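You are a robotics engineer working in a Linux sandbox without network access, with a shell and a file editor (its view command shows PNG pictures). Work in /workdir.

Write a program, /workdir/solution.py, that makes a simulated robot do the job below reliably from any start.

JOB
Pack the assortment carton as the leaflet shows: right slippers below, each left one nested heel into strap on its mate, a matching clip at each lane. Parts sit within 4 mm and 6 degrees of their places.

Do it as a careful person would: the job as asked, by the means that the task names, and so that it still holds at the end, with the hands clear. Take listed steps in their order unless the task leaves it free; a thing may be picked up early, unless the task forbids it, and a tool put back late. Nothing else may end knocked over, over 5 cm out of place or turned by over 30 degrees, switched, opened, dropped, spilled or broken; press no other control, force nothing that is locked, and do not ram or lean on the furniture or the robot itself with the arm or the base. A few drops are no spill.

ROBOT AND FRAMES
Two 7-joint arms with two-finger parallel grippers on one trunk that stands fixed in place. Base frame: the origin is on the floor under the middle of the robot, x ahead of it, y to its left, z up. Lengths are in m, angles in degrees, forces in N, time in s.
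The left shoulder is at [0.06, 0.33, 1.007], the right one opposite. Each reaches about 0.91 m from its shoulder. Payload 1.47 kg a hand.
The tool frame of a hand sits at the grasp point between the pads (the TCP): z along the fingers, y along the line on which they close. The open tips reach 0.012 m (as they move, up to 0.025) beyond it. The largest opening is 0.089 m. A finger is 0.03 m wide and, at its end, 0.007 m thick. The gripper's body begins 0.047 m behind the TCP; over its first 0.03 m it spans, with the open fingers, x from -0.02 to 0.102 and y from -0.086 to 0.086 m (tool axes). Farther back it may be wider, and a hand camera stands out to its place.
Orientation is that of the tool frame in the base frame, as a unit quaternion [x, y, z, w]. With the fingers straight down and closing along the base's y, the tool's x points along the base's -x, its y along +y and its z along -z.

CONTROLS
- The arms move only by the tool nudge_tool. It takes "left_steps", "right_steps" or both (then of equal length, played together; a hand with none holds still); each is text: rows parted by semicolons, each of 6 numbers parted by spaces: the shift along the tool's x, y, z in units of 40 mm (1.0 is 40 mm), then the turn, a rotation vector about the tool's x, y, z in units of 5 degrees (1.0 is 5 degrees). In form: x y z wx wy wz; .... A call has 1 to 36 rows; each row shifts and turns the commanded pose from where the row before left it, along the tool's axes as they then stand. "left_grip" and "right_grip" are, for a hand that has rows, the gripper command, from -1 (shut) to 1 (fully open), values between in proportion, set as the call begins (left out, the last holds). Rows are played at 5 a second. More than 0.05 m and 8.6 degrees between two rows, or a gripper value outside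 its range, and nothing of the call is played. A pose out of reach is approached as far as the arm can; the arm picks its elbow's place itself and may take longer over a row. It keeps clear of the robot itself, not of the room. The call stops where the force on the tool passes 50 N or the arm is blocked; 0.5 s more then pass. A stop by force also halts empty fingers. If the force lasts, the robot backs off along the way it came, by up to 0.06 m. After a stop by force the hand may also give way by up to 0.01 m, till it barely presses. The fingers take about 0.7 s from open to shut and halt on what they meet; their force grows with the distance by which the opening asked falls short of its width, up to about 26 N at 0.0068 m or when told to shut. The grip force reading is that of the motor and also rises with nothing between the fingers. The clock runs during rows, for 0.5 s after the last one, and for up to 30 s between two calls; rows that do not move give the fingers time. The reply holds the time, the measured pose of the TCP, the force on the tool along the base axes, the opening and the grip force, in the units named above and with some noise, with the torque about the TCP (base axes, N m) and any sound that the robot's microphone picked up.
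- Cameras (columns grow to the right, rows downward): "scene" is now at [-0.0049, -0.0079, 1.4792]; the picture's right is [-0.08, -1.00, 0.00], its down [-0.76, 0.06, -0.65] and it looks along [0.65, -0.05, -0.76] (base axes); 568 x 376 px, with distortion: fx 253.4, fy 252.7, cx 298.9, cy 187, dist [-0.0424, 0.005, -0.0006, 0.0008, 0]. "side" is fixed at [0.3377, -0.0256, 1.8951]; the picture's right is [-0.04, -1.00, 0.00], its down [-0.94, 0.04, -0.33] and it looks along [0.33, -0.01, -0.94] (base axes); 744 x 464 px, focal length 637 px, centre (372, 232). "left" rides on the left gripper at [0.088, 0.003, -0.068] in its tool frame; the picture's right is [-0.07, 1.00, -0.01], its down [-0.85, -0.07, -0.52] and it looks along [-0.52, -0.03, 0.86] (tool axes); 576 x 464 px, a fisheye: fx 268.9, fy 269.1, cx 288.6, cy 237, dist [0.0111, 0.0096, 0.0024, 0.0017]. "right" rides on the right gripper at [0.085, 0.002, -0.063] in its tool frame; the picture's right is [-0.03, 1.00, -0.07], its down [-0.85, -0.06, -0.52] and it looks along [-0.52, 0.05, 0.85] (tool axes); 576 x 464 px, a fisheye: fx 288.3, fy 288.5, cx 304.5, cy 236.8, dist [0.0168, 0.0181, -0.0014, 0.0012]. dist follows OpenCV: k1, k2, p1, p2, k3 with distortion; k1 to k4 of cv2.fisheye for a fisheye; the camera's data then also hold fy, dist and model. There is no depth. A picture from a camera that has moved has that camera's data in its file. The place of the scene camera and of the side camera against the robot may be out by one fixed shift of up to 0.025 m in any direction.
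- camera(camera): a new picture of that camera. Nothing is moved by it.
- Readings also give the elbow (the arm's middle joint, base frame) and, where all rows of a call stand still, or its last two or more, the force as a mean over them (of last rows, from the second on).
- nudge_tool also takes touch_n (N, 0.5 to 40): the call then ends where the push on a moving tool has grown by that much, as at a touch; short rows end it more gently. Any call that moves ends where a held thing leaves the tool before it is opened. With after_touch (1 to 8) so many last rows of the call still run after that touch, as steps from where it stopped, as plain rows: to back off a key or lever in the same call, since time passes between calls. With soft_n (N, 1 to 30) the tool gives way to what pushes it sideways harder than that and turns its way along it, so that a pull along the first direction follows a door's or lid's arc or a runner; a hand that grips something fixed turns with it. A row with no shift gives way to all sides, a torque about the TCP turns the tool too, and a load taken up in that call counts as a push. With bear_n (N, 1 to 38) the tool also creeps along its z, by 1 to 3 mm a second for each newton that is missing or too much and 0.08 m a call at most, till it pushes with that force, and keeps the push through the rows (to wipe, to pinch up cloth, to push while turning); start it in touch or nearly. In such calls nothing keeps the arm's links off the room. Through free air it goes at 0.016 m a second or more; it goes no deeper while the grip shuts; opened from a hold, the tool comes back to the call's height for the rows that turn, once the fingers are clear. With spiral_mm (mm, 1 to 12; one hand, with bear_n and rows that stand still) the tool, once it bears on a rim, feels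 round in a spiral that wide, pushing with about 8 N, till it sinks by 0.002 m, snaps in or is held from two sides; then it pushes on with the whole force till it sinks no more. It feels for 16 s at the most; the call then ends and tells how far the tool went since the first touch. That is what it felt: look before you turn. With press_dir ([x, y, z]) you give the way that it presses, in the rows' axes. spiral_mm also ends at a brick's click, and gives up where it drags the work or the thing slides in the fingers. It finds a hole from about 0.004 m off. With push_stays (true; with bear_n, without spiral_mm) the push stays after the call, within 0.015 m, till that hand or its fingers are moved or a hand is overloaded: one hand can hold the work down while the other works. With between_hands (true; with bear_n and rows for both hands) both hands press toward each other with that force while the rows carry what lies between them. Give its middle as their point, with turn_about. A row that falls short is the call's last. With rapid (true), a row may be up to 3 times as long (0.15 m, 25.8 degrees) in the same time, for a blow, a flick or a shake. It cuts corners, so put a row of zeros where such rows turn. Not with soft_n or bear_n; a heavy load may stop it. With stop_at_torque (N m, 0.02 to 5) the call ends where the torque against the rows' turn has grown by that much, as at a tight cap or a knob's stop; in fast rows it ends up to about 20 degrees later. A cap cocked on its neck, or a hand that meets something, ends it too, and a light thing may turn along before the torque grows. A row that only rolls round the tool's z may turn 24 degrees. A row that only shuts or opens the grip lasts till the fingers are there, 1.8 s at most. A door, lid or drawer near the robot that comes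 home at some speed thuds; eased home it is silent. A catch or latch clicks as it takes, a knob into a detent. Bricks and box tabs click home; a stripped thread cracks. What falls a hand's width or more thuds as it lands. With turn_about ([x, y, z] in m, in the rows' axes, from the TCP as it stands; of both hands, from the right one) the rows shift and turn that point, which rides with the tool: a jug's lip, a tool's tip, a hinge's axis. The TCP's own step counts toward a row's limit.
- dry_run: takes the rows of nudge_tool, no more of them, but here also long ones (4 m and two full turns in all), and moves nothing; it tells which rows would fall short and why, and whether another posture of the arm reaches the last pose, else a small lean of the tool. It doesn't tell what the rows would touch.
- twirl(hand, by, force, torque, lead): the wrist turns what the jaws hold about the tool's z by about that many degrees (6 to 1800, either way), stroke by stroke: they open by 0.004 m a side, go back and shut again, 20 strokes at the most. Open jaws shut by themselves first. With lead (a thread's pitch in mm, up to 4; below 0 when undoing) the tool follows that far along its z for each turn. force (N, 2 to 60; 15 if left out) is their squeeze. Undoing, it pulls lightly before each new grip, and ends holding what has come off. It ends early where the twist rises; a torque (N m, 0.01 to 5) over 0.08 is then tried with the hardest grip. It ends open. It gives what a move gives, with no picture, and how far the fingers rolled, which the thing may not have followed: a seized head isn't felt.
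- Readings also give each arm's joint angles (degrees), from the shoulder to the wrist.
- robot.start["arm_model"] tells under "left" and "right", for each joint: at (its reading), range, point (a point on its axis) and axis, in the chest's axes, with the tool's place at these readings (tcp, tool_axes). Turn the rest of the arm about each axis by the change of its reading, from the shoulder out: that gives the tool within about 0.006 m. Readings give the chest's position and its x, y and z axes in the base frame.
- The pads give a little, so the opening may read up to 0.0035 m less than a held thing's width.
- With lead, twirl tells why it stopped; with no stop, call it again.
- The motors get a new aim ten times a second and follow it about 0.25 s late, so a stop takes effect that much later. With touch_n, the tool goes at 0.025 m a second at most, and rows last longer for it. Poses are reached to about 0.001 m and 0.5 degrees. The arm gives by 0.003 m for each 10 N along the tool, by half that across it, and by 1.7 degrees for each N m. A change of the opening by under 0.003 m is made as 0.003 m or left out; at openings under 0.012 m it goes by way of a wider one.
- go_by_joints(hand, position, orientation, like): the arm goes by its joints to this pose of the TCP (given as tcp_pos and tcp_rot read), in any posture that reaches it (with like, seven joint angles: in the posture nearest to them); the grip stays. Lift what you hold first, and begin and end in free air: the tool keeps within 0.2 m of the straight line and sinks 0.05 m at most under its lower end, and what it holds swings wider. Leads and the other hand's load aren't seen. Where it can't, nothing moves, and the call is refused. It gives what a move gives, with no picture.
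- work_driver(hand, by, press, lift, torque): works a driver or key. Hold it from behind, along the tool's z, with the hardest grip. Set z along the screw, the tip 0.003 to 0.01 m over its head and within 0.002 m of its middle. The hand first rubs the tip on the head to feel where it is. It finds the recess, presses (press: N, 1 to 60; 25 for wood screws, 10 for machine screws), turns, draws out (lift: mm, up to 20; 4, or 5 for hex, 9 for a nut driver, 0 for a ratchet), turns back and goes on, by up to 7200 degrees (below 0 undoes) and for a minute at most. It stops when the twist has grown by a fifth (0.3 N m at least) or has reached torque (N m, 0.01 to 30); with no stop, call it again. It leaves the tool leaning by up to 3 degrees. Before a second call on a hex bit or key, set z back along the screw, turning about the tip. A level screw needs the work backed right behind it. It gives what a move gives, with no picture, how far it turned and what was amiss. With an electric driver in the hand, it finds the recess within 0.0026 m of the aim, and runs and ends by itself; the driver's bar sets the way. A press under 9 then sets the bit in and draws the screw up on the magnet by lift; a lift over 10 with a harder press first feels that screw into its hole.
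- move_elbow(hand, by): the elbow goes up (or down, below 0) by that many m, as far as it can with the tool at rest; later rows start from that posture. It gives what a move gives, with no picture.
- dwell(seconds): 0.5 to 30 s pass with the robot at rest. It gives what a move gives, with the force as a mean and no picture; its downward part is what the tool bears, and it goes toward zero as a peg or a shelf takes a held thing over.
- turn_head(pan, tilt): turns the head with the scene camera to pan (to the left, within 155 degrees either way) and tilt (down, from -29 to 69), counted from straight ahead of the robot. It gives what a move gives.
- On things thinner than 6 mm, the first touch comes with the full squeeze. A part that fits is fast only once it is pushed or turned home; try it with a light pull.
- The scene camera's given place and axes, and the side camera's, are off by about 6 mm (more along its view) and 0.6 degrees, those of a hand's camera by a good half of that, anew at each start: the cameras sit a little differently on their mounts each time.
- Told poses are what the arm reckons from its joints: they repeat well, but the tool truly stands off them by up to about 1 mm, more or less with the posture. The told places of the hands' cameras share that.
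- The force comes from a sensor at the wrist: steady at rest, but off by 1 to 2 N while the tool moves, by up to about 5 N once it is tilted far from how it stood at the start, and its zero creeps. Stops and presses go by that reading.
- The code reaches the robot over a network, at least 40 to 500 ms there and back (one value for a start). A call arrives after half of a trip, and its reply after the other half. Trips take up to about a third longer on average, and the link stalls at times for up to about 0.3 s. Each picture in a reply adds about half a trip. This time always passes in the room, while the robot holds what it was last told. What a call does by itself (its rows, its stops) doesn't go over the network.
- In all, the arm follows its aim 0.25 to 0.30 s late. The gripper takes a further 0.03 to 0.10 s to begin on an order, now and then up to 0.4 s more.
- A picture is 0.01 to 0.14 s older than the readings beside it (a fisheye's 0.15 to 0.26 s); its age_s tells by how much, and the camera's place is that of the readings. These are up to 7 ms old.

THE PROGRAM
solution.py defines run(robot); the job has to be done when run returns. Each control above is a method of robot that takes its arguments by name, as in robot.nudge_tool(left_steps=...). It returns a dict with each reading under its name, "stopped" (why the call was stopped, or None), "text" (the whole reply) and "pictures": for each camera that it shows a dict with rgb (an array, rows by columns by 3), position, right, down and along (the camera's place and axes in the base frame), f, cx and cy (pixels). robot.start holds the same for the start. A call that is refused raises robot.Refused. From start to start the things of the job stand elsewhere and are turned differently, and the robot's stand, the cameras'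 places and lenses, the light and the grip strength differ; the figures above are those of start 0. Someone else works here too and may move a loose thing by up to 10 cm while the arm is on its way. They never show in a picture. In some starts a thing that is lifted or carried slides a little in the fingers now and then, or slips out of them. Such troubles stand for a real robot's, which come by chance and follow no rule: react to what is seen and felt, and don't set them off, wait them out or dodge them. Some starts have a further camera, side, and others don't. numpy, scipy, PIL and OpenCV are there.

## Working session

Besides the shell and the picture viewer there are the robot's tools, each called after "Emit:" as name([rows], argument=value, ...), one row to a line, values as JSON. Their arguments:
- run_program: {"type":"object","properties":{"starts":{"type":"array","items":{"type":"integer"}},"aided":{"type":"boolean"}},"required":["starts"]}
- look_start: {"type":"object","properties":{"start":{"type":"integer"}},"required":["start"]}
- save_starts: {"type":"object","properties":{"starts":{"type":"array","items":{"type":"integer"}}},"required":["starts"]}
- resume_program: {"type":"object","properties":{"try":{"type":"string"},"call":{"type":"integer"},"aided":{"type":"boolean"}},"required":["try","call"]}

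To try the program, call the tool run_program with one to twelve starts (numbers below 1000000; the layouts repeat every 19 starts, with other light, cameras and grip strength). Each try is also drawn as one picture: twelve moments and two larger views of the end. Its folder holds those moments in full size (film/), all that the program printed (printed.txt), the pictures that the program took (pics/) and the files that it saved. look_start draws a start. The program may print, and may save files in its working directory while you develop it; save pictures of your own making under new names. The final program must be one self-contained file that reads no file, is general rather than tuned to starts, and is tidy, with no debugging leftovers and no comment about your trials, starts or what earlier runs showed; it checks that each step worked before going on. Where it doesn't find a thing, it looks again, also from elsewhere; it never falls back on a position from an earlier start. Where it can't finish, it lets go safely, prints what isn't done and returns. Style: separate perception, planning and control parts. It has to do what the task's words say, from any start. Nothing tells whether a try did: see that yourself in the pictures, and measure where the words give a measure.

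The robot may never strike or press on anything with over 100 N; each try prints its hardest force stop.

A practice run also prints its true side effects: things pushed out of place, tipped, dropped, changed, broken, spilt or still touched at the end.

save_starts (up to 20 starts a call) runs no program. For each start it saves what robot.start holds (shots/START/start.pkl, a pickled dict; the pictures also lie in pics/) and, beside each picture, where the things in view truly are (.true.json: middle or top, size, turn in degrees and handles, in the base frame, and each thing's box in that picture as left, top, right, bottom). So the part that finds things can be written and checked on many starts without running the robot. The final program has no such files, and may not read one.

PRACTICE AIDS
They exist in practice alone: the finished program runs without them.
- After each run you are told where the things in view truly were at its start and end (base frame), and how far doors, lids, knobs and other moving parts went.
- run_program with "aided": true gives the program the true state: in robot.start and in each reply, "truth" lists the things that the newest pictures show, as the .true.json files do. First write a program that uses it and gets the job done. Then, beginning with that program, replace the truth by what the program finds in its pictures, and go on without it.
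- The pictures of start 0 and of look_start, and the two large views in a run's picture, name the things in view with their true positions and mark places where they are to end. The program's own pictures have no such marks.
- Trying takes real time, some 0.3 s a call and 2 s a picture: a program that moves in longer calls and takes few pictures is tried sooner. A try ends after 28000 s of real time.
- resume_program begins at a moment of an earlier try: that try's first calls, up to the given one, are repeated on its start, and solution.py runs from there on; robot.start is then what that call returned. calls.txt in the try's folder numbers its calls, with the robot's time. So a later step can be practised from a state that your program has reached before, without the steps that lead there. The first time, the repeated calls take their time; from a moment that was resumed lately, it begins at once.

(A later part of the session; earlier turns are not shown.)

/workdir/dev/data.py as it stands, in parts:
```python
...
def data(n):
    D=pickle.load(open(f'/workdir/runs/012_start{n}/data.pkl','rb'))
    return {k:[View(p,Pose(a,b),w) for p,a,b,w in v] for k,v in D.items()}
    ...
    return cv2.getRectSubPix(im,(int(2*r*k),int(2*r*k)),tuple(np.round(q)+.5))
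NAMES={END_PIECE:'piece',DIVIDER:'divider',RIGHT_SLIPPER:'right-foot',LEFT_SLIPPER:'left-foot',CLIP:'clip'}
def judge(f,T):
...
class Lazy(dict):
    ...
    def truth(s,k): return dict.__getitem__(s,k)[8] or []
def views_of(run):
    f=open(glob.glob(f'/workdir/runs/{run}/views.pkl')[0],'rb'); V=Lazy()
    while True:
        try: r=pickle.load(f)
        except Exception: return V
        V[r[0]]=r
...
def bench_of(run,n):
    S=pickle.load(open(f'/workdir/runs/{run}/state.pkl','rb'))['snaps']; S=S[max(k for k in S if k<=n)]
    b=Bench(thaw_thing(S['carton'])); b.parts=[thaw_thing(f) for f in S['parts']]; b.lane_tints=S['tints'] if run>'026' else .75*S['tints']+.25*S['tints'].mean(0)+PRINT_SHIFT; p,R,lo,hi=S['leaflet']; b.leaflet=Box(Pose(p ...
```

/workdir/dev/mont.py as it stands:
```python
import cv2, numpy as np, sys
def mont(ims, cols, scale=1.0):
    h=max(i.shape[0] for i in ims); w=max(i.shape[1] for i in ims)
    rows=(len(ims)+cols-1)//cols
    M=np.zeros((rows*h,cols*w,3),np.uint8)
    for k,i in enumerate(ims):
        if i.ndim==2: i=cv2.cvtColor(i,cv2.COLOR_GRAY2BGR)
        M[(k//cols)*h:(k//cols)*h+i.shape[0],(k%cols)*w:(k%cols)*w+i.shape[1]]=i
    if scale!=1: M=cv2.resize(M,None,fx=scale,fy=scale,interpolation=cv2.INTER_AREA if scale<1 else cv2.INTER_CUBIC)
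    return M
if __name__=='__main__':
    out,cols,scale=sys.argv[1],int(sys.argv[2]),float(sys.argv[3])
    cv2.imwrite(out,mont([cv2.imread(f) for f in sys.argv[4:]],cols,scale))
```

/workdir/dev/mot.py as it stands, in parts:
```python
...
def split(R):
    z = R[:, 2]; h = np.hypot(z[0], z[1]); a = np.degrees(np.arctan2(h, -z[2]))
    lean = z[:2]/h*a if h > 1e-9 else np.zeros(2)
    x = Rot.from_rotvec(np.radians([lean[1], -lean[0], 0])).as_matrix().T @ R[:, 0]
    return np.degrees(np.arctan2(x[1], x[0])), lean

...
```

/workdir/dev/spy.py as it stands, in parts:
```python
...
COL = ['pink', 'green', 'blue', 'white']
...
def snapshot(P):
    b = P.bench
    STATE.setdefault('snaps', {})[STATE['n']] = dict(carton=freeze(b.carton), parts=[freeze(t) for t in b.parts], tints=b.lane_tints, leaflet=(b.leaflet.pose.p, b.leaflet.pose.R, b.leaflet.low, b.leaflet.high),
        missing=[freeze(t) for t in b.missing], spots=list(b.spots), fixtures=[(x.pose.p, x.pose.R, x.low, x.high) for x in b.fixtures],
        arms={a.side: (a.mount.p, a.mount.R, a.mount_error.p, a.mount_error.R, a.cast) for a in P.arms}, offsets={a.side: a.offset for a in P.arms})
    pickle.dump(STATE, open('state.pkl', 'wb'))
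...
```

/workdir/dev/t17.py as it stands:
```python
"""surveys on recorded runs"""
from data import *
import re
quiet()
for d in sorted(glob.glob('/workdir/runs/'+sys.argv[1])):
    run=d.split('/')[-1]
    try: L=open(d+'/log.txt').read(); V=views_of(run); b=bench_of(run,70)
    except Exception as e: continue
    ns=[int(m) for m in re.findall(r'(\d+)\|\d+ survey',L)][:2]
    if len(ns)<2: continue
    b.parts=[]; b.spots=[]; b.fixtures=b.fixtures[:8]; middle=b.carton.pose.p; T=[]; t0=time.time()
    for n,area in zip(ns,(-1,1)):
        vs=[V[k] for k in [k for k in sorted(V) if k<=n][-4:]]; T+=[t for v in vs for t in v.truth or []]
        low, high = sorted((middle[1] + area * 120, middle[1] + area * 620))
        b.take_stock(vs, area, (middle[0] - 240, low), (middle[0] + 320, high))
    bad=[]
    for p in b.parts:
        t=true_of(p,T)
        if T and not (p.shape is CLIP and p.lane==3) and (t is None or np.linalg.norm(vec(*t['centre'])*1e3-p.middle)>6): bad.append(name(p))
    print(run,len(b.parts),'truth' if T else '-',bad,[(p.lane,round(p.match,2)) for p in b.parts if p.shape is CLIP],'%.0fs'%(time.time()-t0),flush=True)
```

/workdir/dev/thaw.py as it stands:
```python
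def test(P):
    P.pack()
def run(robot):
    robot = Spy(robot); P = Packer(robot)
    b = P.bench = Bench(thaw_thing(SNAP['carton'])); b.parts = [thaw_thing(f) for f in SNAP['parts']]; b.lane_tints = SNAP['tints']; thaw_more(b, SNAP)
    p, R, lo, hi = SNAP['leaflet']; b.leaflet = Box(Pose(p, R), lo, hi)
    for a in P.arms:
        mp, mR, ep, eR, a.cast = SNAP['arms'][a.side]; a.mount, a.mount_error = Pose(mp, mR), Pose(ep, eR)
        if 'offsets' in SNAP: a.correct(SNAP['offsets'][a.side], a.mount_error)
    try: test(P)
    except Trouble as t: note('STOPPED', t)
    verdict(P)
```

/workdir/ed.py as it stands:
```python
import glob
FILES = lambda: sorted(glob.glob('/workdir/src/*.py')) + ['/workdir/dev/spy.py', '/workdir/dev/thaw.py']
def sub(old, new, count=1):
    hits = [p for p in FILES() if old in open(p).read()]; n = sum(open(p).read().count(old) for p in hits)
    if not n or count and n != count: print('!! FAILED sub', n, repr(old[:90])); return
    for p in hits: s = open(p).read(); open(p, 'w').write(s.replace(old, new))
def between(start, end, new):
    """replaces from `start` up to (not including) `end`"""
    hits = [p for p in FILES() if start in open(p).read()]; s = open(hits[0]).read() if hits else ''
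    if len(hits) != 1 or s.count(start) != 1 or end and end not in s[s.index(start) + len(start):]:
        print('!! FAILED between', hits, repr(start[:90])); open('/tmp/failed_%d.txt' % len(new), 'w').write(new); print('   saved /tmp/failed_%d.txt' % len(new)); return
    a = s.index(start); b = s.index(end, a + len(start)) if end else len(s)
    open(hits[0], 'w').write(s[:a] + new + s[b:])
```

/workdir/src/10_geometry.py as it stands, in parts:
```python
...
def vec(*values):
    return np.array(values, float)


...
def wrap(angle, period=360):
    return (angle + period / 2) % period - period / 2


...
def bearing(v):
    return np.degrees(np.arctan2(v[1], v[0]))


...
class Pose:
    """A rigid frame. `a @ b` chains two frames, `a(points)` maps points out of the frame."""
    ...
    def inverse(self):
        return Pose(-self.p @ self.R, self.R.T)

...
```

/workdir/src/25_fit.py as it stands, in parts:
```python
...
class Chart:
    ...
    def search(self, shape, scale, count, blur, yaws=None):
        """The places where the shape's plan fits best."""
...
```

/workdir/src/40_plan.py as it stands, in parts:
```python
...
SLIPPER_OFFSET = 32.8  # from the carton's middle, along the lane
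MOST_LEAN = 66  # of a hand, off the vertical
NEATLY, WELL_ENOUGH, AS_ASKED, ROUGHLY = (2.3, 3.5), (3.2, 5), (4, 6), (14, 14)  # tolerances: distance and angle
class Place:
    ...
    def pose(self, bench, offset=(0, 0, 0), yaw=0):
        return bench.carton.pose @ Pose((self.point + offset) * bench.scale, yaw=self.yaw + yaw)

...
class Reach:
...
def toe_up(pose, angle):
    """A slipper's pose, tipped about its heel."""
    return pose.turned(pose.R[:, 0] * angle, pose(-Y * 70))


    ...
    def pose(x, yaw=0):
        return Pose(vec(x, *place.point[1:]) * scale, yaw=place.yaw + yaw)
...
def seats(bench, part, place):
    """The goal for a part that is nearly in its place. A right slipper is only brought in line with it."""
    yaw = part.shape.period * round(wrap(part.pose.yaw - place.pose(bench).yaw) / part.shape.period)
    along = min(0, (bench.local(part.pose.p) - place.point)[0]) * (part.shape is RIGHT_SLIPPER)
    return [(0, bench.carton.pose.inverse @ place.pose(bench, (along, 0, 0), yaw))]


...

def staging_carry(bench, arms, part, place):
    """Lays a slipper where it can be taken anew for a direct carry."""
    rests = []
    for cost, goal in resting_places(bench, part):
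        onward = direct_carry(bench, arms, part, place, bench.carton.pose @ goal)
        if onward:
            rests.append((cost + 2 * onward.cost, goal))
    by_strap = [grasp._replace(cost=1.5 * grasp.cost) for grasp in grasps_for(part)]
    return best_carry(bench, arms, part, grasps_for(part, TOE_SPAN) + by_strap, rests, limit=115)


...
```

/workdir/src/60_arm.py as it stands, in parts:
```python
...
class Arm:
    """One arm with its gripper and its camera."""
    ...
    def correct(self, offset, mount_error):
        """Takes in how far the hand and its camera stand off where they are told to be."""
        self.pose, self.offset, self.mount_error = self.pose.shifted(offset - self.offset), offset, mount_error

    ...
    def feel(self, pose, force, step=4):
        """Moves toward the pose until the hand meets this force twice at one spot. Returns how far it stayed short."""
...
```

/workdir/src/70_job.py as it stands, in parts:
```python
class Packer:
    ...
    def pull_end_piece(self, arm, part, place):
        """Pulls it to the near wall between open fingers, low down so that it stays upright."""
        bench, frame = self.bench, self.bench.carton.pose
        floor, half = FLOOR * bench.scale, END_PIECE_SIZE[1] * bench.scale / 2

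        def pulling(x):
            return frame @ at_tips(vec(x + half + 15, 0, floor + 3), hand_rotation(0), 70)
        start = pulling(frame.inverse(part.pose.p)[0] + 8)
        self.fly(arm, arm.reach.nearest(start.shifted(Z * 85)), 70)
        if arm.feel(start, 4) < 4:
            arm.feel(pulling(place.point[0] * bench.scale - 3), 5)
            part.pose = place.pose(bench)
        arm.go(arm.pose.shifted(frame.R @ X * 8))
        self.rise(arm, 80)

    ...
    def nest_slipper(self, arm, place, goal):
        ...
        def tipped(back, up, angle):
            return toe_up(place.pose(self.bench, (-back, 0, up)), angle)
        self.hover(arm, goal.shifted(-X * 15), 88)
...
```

```bash
cd /workdir; python - <<'E'
import sys; sys.path.insert(0,'/workdir')
from ed import *
sub("""def staging_carry(bench, arms, part, place, limit):""","""def staging_carry(bench, arms, part, place):""")
sub("by_strap, rests, limit=limit)","by_strap, rests, limit=115)")
sub("a.mount_error.R, a.cast) for a in P.arms})","a.mount_error.R, a.cast) for a in P.arms}, offsets={a.side: a.offset for a in P.arms})")
sub("Pose(mp, mR), Pose(ep, eR)\n","Pose(mp, mR), Pose(ep, eR)\n        if 'offsets' in SNAP: a.correct(SNAP['offsets'][a.side], a.mount_error)\n")
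E
./build dev; sed -n 316,321p runs/032_start19/calls.txt | cut -c1-250; grep -h -B2 "fingers met" runs/02[2-7]*/log.txt runs/03*/log.txt | grep felt | cut -c1-70 | head -40; cat dev/show.py | head -20
```

```text
2344 solution.py
316 790.1 s camera
317 791.9 s nudge_tool
318 794.8 s nudge_tool
319 795.9 s nudge_tool
320 797.8 s nudge_tool
321 802.0 s nudge_tool
61|160 felt [0.4 0.9 -5.3] [0. 0.3 0.3] 1 True
67|173 felt [1. 0.3 -4.7] [0.2 0.1 -0.1] 1 True
73|187 felt [0.8 0.2 -4.9] [-0.1 0. 0.2] 1 True
79|200 felt [1.7 0.5 -6.2] [0.1 0. -0.3] 1 True
85|213 felt [-0.2 0.6 -4.3] [0.5 -0. 0.2] 1 True
91|226 felt [0.3 -0.1 -5.1] [0. 0.1 -0.1] 1 True
97|239 felt [0.4 0.8 -4.6] [0.3 -0. 0.1] 1 True
103|252 felt [-0.8 0.2 -4.8] [0.2 -0. -0.1] 1 True
515|1213 felt [7.1 -0.6 -9.3] [-0.2 -0.4 0.1] 1 True
521|1225 felt [7.6 0.1 -9.9] [0.2 -0.2 -0.1] 1 True
527|1236 felt [14. -0.3 -15.4] [-0. -0.2 0.1] 1 True
711|1663 felt [0.4 0.2 -52.4] [0.2 0.2 -0.1] 1 True
295|639 felt [4.3 -0. -11.4] [0.2 0.2 0. ] 1 True
495|1046 felt [3.8 -0.1 -11.1] [-0.1 0.3 0.1] 1 True
501|1057 felt [5. 0.3 -11.2] [-0.2 0.4 -0.2] 1 True
580|1215 felt [2.2 -0.1 -4.4] [-0. -0. 0.1] 1 True
584|1224 felt [0.7 0.3 -4.7] [0.2 0.1 -0.1] 1 True
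588|1232 felt [2.1 0.1 -4.1] [-0.1 0.2 0.1] 1 True
437|972 felt [0.8 0.7 -4.3] [-0.4 0.1 -0.1] 1 True
357|1200 felt [0.5 10.9 -60.6] [0.2 0.1 -0. ] 1 True
962|3135 felt [4.1 -0.7 -46.1] [0.3 0. -0.2] 1 True
982|3203 felt [0.1 -0.7 -43.3] [0.2 0.1 -0.1] 1 True
1391|4701 felt [9.3 0.2 -50.1] [-0.4 0.1 -0.3] 1 True
119|292 felt [0.4 0.3 -6.9] [0.3 0.4 0.2] 1 True
511|1555 felt [8.3 -0.4 -21.5] [0.2 0.4 -0.2] 1 True
236|621 felt [7.6 0.5 -18.1] [0.1 0.4 0.1] 1 True
257|692 felt [9.2 0.4 -21.1] [0.1 0.3 0. ] 1 True
278|763 felt [6. 0.2 -16.3] [0.4 0.4 0. ] 1 True
119|315 felt [0.3 -1.2 -11.6] [0.3 0.6 -0.1] 1 True
139|401 felt [-1.1 -2.3 -18.6] [0.3 -0.1 -0.2] 1 True
159|483 felt [0.7 -0.9 -16.7] [0.5 0.5 0.1] 1 True
179|564 felt [3.8 -2.2 -20.2] [0.3 -0.1 0. ] 1 True
202|652 felt [0.6 -1. -12.7] [0.3 0.3 0. ] 1 True
225|739 felt [2.7 -2.2 -16.2] [0.3 -0.1 -0. ] 1 True
248|827 felt [8.5 -1.5 -23.4] [0.2 0.1 0.1] 1 True
271|915 felt [0.6 -0.9 -21.6] [0.2 -0. -0.1] 1 True
295|1004 felt [-0. -1.9 -19.6] [0.1 0. 0. ] 2 True
221|633 felt [7.9 0.8 -20.7] [0.2 0.2 0.1] 1 True
618|1637 felt [10.4 0.4 -46.5] [0.3 -0.1 0.1] 1 True
638|1712 felt [4. 0.5 -54.6] [0.2 0.1 0.1] 1 True
"""python dev/show.py 024_start107 141 143 [k=scale] : views by call number with the known things drawn"""
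import sys; sys.path.insert(0,'/workdir/dev')
from data import *
run=sys.argv[1]; V=views_of(run); ims=[]; opt=dict(a.split('=') for a in sys.argv[2:] if '=' in a)
for n in (int(a) for a in sys.argv[2:] if '=' not in a):
    n=max(k for k in V if k<=n); v=V[n]; im=bgr(v)
    if opt.get('d'):
        b=bench_of(run,n)
        for t in b.parts: draw(im,v,t,screens=b.boxes(t))
    cv2.putText(im,str(n),(5,20),0,0.6,(0,255,255),2); ims.append(im)
save(ims,int(opt.get('c',2)),float(opt.get('k',1)))
```

```bash
cd /workdir; python dev/show.py 032_start19 245 255 316 337 k=0.8
```

```text
(no output)
```

View /workdir/v/a.png

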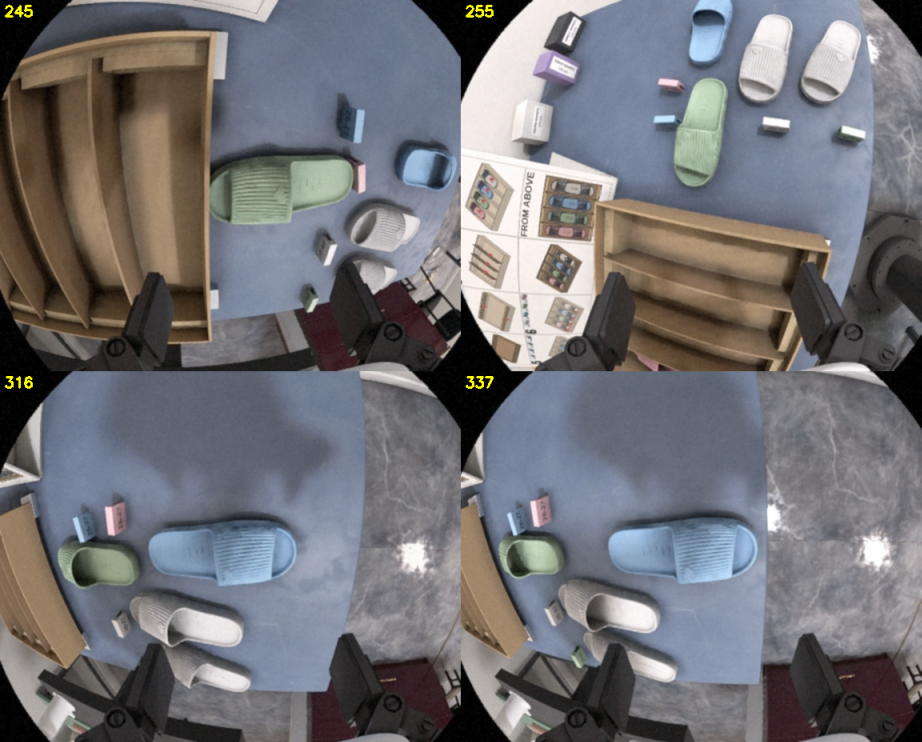

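```bash
cd /workdir; cat > dev/stat.py <<'E'
"""final true errors in the true carton frame (from end pieces and dividers)"""
from data import *
import re
R=collections.defaultdict(list)
for d in sorted(sum((glob.glob('/workdir/runs/'+a) for a in sys.argv[1:]),[])):
    run=d.split('/')[-1]; L=open(d+'/log.txt').read()
    if 'packed' not in open(d+'/printed.txt').read(): continue
    V=views_of(run); T={}
    for k in sorted(V)[-4:]:
        for t in V.truth(k): T[t['name'],tuple(np.round(t['centre'][:2],1)) if 'small' not in t['name'] and 'clip' not in t['name'] else 0,round(t['centre'][1]*14) if 'divider' in t['name'] else 0]=t
    T=list(T.values()); b=bench_of(run,10**6)
    E=[t for t in T if 'piece' in t['name']]; D=[t for t in T if 'divider' in t['name']]
    if len(E)!=2 or len(D)!=3: print(run,'skip',len(E),len(D)); continue
    c=np.mean([t['centre'] for t in E+D],0)*1e3; E.sort(key=lambda t:t['centre'][0])
    yaw=np.mean([bearing(np.subtract(E[1]['centre'],E[0]['centre']))]*3+[wrap(t['yaw'],90) for t in E+D])
    F=Pose((c[0],c[1],E[0]['centre'][2]*1e3-27*b.scale),yaw=yaw)
    for t in T:
        k='right' if 'right-foot' in t['name'] else 'left' if 'left-foot' in t['name'] else 'clip' if 'clip' in t['name'] else None
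        if not k: continue
        lane=[i for i,c in enumerate(COL) if c in t['name']][0]
        w=vec({'right':31.4,'left':-31.4,'clip':-138.4}[k],(1.5-lane)*73.4,{'right':27,'left':44,'clip':65}[k])*b.scale
        e=F.inverse(vec(*t['centre'])*1e3)-w; R[k].append((*e,np.linalg.norm(e),wrap(t['yaw']-yaw+90,180),t['tilt'],int(run[9:])*10+lane))
for k,r in R.items():
    r=np.array(r); print(k,len(r),'mean',r[:,:6].mean(0),'sd',r[:,:6].std(0),'min',r[:,:6].min(0),'max',r[:,:6].max(0)); print('  worst d',r[np.argsort(-r[:,3])[:4]][:,[0,1,3,6]].round(1).tolist(),'yaw',r[np.argsort(-abs(r[:,4]))[:5]][:,[4,6]].round(1).tolist())
E
cd dev; python stat.py '032*' '031*' '030*' '027*'; cd ..; for s in 4 1 102; do grep -h "drift\|mate\| at \|== right\|== left" runs/032_start$s/log.txt | cut -d' ' -f2- | sed 's/ slipper of lane //' | tr '\n' ';' | sed 's/== /\n/g' | grep "drift\|mate"; done
```

```text
right 56 mean [ 11.8 -14.   -1.4 148.9   4.2   0. ] sd [ 83.3 238.6   1.9 205.   48.7   0. ] min [-178.5 -550.4   -4.     0.3  -89.6    0. ] max [201.1 516.3   0.  572.1  88.9   0. ]
  worst d [[-156.0, -550.4, 572.1, 1230.0], [165.8, -537.2, 562.3, 1210.0], [143.0, 516.3, 535.8, 1233.0], [140.6, 489.9, 509.7, 1223.0]] yaw [[-89.6, 1191.0], [88.9, 1223.0], [88.9, 1220.0], [-87.8, 1211.0], [86.4, 1190.0]]
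left 56 mean [  3.7   9.6  -7.6 152.4  -0.1   0. ] sd [ 55.8 251.5  10.1 208.4  47.7   0.2] min [-111.9 -552.5  -21.4    0.6  -89.1    0. ] max [220.7 508.6   0.5 561.8  88.9   1. ]
  worst d [[-99.5, -552.5, 561.8, 1210.0], [95.3, -531.5, 540.3, 1230.0], [0.9, -527.5, 527.9, 1220.0], [-3.6, 508.6, 509.0, 1213.0]] yaw [[-89.1, 1220.0], [88.9, 1221.0], [88.2, 1213.0], [87.2, 1211.0], [-87.1, 1232.0]]
clip 42 mean [  43.8 -117.8  -19.   132.1   -4.4    0. ] sd [ 84.  162.1  25.2 180.7  43.    0. ] min [  -6.6 -430.4  -53.9    0.4  -87.1    0. ] max [321.9   1.7   0.2 473.3  85.9   0. ]
  worst d [[189.5, -430.4, 473.3, 1210.0], [278.8, -346.7, 448.0, 1221.0], [321.9, -285.8, 433.8, 1211.0], [171.5, -387.7, 427.2, 1220.0]] yaw [[-87.1, 1180.0], [-87.1, 1221.0], [85.9, 1220.0], [84.9, 1232.0], [-83.1, 1181.0]]
right1;drift [-1.3 -0.6] 3.3 [-1.3 -0.6] 3.3;drift [-0.9 0.9] 0.2 [-2.2 0.2] 3.5;drift [-0.4 0.9] -0.5 [-2.5 1.1] 3.0;at [-4.1 -0.6 -0. ] 0.2;
right2;drift [-2.7 -0.3] 3.2 [-2.5 -0.3] 3.2;drift [-1.4 0.2] 2.5 [-2.5 -0.2] 5.7;drift [-1.2 -0.3] 1.9 [-2.5 -0.7] 6.0;at [1.5 2.1 -0. ] 1.6;
right2;drift [-1.2 0.3] 1.6 [-1.2 0.3] 1.6;drift [-2.2 0.5] 1.2 [-2.5 0.8] 2.8;drift [0.1 -0.5] 1.5 [-2.3 0.2] 4.3;at [-1.4 0.4 -0. ] 0.5;
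right3;drift [-1.1 -0.7] 2.6 [-1.1 -0.7] 2.6;drift [-0.4 1.7] 2.2 [-1.5 1. ] 4.8;drift [-0.3 -0.9] 0.8 [-1.7 0. ] 5.6;at [-1.5 1.1 -0. ] -0.1;
right4;drift [0.5 0.7] 0.7 [0.5 0.7] 0.7;drift [-0.5 -1.5] 0.5 [0. -0.8] 1.2;drift [0.2 1.7] 0.5 [0.2 1. ] 1.7;at [-2.2 1. -0. ] -0.5;
left1;mate [-0.4 0.5 -17. ] 1.9;at [1.5 1.9 -0. ] -0.3;
left1;mate [0.1 1.7 -17. ] 4.3;at [0.8 0.6 -0. ] 0.1;
left2;mate [7.2 2. -17. ] 3.0;at [4.1 1.5 -0. ] 1.0;
right2;drift [-2.9 -0. ] 2.4 [-2.5 -0. ] 2.4;drift [0.8 0.2] 1.5 [-1.7 0.3] 3.9;drift [-1. -0.9] -0.6 [-2.5 -0.7] 3.4;at [0.8 -0.9 -0. ] -0.2;
left2;mate [0.7 1.6 -17. ] 0.9;at [3. 1.7 -0. ] -0.1;
left2;mate [0.6 2.1 -17. ] 2.1;at [0.3 0.4 -0. ] -0.1;
left3;mate [-0.6 0.4 -17. ] 0.6;at [1.7 0.7 -0. ] 0.5;
left4;mate [-0.6 0.1 -17. ] 0.6;at [2. -0.4 -0. ] 0.4;at [0.2 0.5 0. ] 0.4;at [-0.2 1.3 0. ] 1.1;at [0.3 0. 0. ] 0.8;at [0.5 1.1 -0. ] 0.5;
right1;drift [-1.8 0.2] 2.5 [-1.8 0.2] 2.5;drift [-0.9 -0. ] 1.7 [-2.5 0.1] 4.2;drift [-0.4 1.3] 0.4 [-2.5 1.4] 4.6;at [-3.2 1.1 -0. ] 0.3;
right2;drift [-0.8 0.8] 2.9 [-0.8 0.8] 2.9;drift [-1.8 -0.7] 0.5 [-2.5 -0. ] 3.5;drift [-0.3 0. ] -0.4 [-2.5 0. ] 3.1;at [0.3 -1.5 -0. ] -0.3;
right3;drift [-0.3 0.3] 0.5 [-0.3 0.3] 0.5;drift [-0.5 -0.8] 1.3 [-0.7 -0.5] 1.8;drift [-0.9 0.7] 0.6 [-1.6 0.2] 2.4;at [-1.5 0.6 -0. ] 0.4;
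right4;drift [0.9 0.7] 0.6 [0.9 0.7] 0.6;drift [-0.6 -0.6] -1.1 [0.3 0.1] -0.4;drift [0.3 0.2] 0.2 [0.6 0.3] -0.2;at [-1.1 0.3 -0. ] -0.3;
left1;mate [-0.1 -0.5 -17. ] 0.0;at [3. -0.2 -0. ] 0.2;
left1;mate [0.2 -0.2 -17. ] 1.5;at [-0.5 0.1 -0. ] -0.4;
left2;mate [-2. 1.6 -17. ] 3.3;at [0.8 1.5 -0. ] -0.4;
left3;mate [-2. 1.6 -17. ] 2.4;at [1.5 2.1 -0. ] -0.6;
left3;mate [-2.2 3.1 -15.6] 2.7;at [-0.3 0.1 -0. ] -0.4;
right3;drift [-1.6 0.7] 2.9 [-1.6 0.7] 2.9;drift [-0.9 -0.6] 0.8 [-2.5 0.1] 3.7;drift [0.7 0.3] -0.2 [-1.8 0.4] 3.6;at [-1.1 -0.9 -0. ] -0.5;
left3;mate [-0.9 -0. -17. ] -0.0;at [1.8 0.6 -0. ] -0.0;
left4;mate [-1.4 -0.1 -17. ] -0.3;at [2.2 2.8 -0. ] -2.2;
left4;mate [-1.1 0.2 -17. ] 1.1;at [0.3 0.2 -0. ] 0.4;at [0.5 -0.9 -0. ] -0.9;at [0.5 1. -0. ] 0.1;at [0.5 -0.2 -0. ] 0.1;at [0.5 0.4 -0. ] 0.1;
right1;drift [-1.8 0.6] 1.4 [-1.8 0.6] 1.4;drift [-0.2 -0.5] 2.4 [-2.1 0.1] 3.8;drift [-1.7 0.5] 0.9 [-2.5 0.5] 4.7;at [-2.5 1.4 -0. ] 1.2;
right2;drift [-1.8 0. ] 4.7 [-1.8 0. ] 4.7;drift [-1.8 -0.1] 3.1 [-2.5 -0.2] 6.0;drift [-0.5 1.4] 1.4 [-2.5 1.1] 6.0;at [-1.1 0.9 -0. ] 1.0;
right3;drift [-0.2 -0.3] 2.0 [-0.2 -0.3] 2.0;drift [-2.1 0.2] 1.3 [-2.3 -0.3] 3.4;drift [-0.6 0.3] 1.1 [-2.5 0. ] 4.4;at [-1. 1.3 -0. ] 0.1;
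right4;drift [0.1 0.2] 1.6 [0.1 0.2] 1.6;drift [-0.7 0.1] 0.6 [-0.6 0.3] 2.2;drift [-1. -0.5] 0.6 [-1.6 -0.2] 2.8;at [-1.6 1.3 -0. ] -0.3;
left1;mate [-1. 1. -17.] 1.5;at [0.9 2.1 -0. ] -1.0;
left1;mate [-1.6 2.3 -17. ] 4.6;at [-0.1 0.8 -0. ] 0.3;
left2;mate [-1.1 0.6 -17. ] 3.8;at [2.1 -0. -0.1] 0.9;
left3;mate [-0.6 1. -17. ] 2.5;at [2.7 1.4 -0. ] -0.5;
left3;mate [-1.8 1.5 -17. ] 3.4;at [-1. 0.1 -0. ] 0.3;
left4;mate [-1.2 0.6 -17. ] 0.1;at [1.7 0.9 -0. ] 0.5;at [0.4 0.3 0. ] 0.3;at [0.1 -0.6 0. ] 0.9;at [0.2 0.4 0. ] -0.3;
right1;drift [-0.9 0.3] 1.5 [-0.9 0.3] 1.5;drift [-1.9 -0.1] 0.9 [-2.5 0.2] 2.4;drift [0.1 0.8] 1.2 [-2.4 1. ] 3.6;at [-1.8 1.4 -0. ] 0.2;
left1;mate [-2. 2. -17.] -0.3;at [2.5 3.8 -0.1] -1.9;
left1;mate [-2.1 2.7 -17. ] 2.4;at [-0.2 0.7 -0. ] 1.4;
right1;drift [-1.4 0.8] 1.5 [-1.4 0.8] 1.5;drift [-1.6 -1.1] 1.2 [-2.5 -0.4] 2.7;drift [-0.6 0.5] 1.6 [-2.5 0.1] 4.3;at [-0.2 1.6 -0. ] 0.1;
left1;mate [-0.6 0.6 -17. ] 1.4;at [-0.1 1. -0. ] -0.7;
right2;drift [0.2 0.8] 0.9 [0.2 0.8] 0.9;drift [-0.7 -0.9] 0.2 [-0.5 -0. ] 1.1;drift [-0.2 -0.2] 0.3 [-0.7 -0.3] 1.5;at [0.9 0.4 -0. ] -0.2;
left2;mate [0.4 0.7 -17. ] -0.5;at [0.2 1.6 -0. ] -0.6;
```

```bash
cd /workdir; mv dev/stat.py dev/finals.py; cd dev; python finals.py '032*' '031*' '027*' '026*'; cd ..; ls runs/032_start4; python - <<'E'
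import re,glob,numpy as np,collections
np.set_printoptions(precision=2,suppress=True)
S=collections.defaultdict(list)
for f in sorted(glob.glob('/workdir/runs/03[12]*/log.txt')+glob.glob('/workdir/runs/027*/log.txt')):
    prev={}
    for blk in re.split(r'\n\d+\|\d+ == ',open(f).read()):
        m=re.match(r'(right|left) slipper of lane (\d)',blk)
        at=re.search(r' at \[(.*?)\] (\S+)',blk)
        if not m or not at: continue
        v=lambda a:np.r_[[float(x) for x in a[1].split()][:2],float(a[2])]
        lane=int(m[2]); a=v(at)
        if abs(a).max()>9: continue
        mate=re.search(r' mate \[(.*?)\] (\S+)',blk)
        if m[1]=='right': S['push',lane>2].append(a); prev[lane]=a
        elif mate and lane in prev:
            k='nest' if 'nest_slipper' in blk else 'shift'; c=re.search(r'carry (\w+) \w+ lean (\d+)',blk); tw=re.search(r'twist (\S+)',blk)
            S[k,c[1]].append(np.r_[a,v(mate)-prev[lane]]); prev[lane]=v(mate)
for k in sorted(S): r=np.array(S[k]); print(k,len(r),r.mean(0),r.std(0))
E
```

```text
right 36 mean [-0.2  0.5 -0.   1.4  1.9  0. ] sd [1.  1.  0.  0.7 1.4 0. ] min [-2.3 -2.  -0.   0.3  0.   0. ] max [1.9 2.6 0.  2.6 4.9 0. ]
  worst d [[0.1, 2.6, 2.6, 1051.0], [-2.2, 1.3, 2.6, 1022.0], [-2.3, 0.6, 2.4, 13.0], [1.4, 1.9, 2.3, 1263.0]] yaw [[4.9, 40.0], [4.9, 1261.0], [4.2, 11.0], [4.0, 1022.0], [3.9, 1263.0]]
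left 36 mean [-0.3  0.7 -0.1  1.6 -0.5  0.1] sd [0.9 1.  0.4 0.5 0.8 0.2] min [-2.3 -1.9 -0.8  0.6 -2.1  0. ] max [2.2 2.3 0.5 3.  0.9 1. ]
  worst d [[2.2, -1.9, 3.0, 43.0], [-1.4, 1.9, 2.4, 1260.0], [-0.2, 2.3, 2.3, 1042.0], [-0.8, 2.1, 2.3, 11.0]] yaw [[-2.1, 1261.0], [-2.0, 1043.0], [-2.0, 1040.0], [-1.9, 22.0], [-1.2, 1271.0]]
clip 27 mean [-0.4  0.1 -0.2  1.1  0.1  0. ] sd [0.4 1.  0.3 0.5 0.5 0. ] min [-1.2 -1.9 -0.5  0.4 -0.9  0. ] max [0.7 1.7 0.2 2.1 1.  0. ]
  worst d [[-0.6, -1.9, 2.1, 1282.0], [-1.1, 1.7, 2.0, 1270.0], [-0.8, 1.7, 1.9, 11.0], [-0.8, -1.6, 1.9, 1280.0]] yaw [[1.0, 1052.0], [1.0, 1280.0], [0.9, 42.0], [0.9, 41.0], [0.9, 40.0]]
calls.txt
film
film.png
log.txt
pics
printed.txt
solution.py
state.pkl
views.pkl
('nest', 'left') 28 [ 1.54  1.1  -0.51  0.   -0.15  0.68] [1.   1.19 0.82 0.63 0.86 0.98]
('nest', 'right') 41 [ 1.6   1.3  -0.66  0.35 -0.04  0.71] [1.04 1.07 0.97 1.49 0.9  1.06]
('push', False) 52 [-0.78  0.68  0.8 ] [1.32 0.76 0.95]
('push', True) 36 [-0.94  0.63  0.11] [0.82 0.66 0.7 ]
('shift', 'left') 1 [ 0.   2.2 -0.7 -0.7  0.  -0.3] [0. 0. 0. 0. 0. 0.]
('shift', 'right') 31 [-0.18  0.75  0.07  0.03  0.37  1.21] [0.63 0.74 0.47 0.54 0.58 0.81]
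```

```bash
cd /workdir; python - <<'E'
import sys; sys.path.insert(0,'/workdir')
from ed import *
sub("MOST_LEAN = 66","SPRING_BACK = vec(1.2, 1.0, 0)  # how a left slipper shifts in the carton as its squeezed strap is let go\nMOST_LEAN = 66")
sub("return toe_up(place.pose(self.bench, (-back, 0, up)), angle)","return toe_up(place.pose(self.bench, (-back, 0, up) - SPRING_BACK), angle)")
sub("""        part.pose = place.pose(bench)
        arm.feel(part.pose @ drift.inverse @ contact, 5)
""","""        part.pose = place.pose(bench, (0, -0.4, 0), -1.2)  # its mate's heel will turn it the other way
        arm.feel(part.pose @ drift.inverse @ contact, 5)
""")
sub("""    return [(0, bench.carton.pose.inverse @ place.pose(bench, (along, 0, 0), yaw))]
""","""    aside = -0.7 * SPRING_BACK[1] * (part.shape is LEFT_SLIPPER)
    return [(0, bench.carton.pose.inverse @ place.pose(bench, (along, aside, 0), yaw))]
""")
E
./build dev
```

```text
2346 solution.py
```

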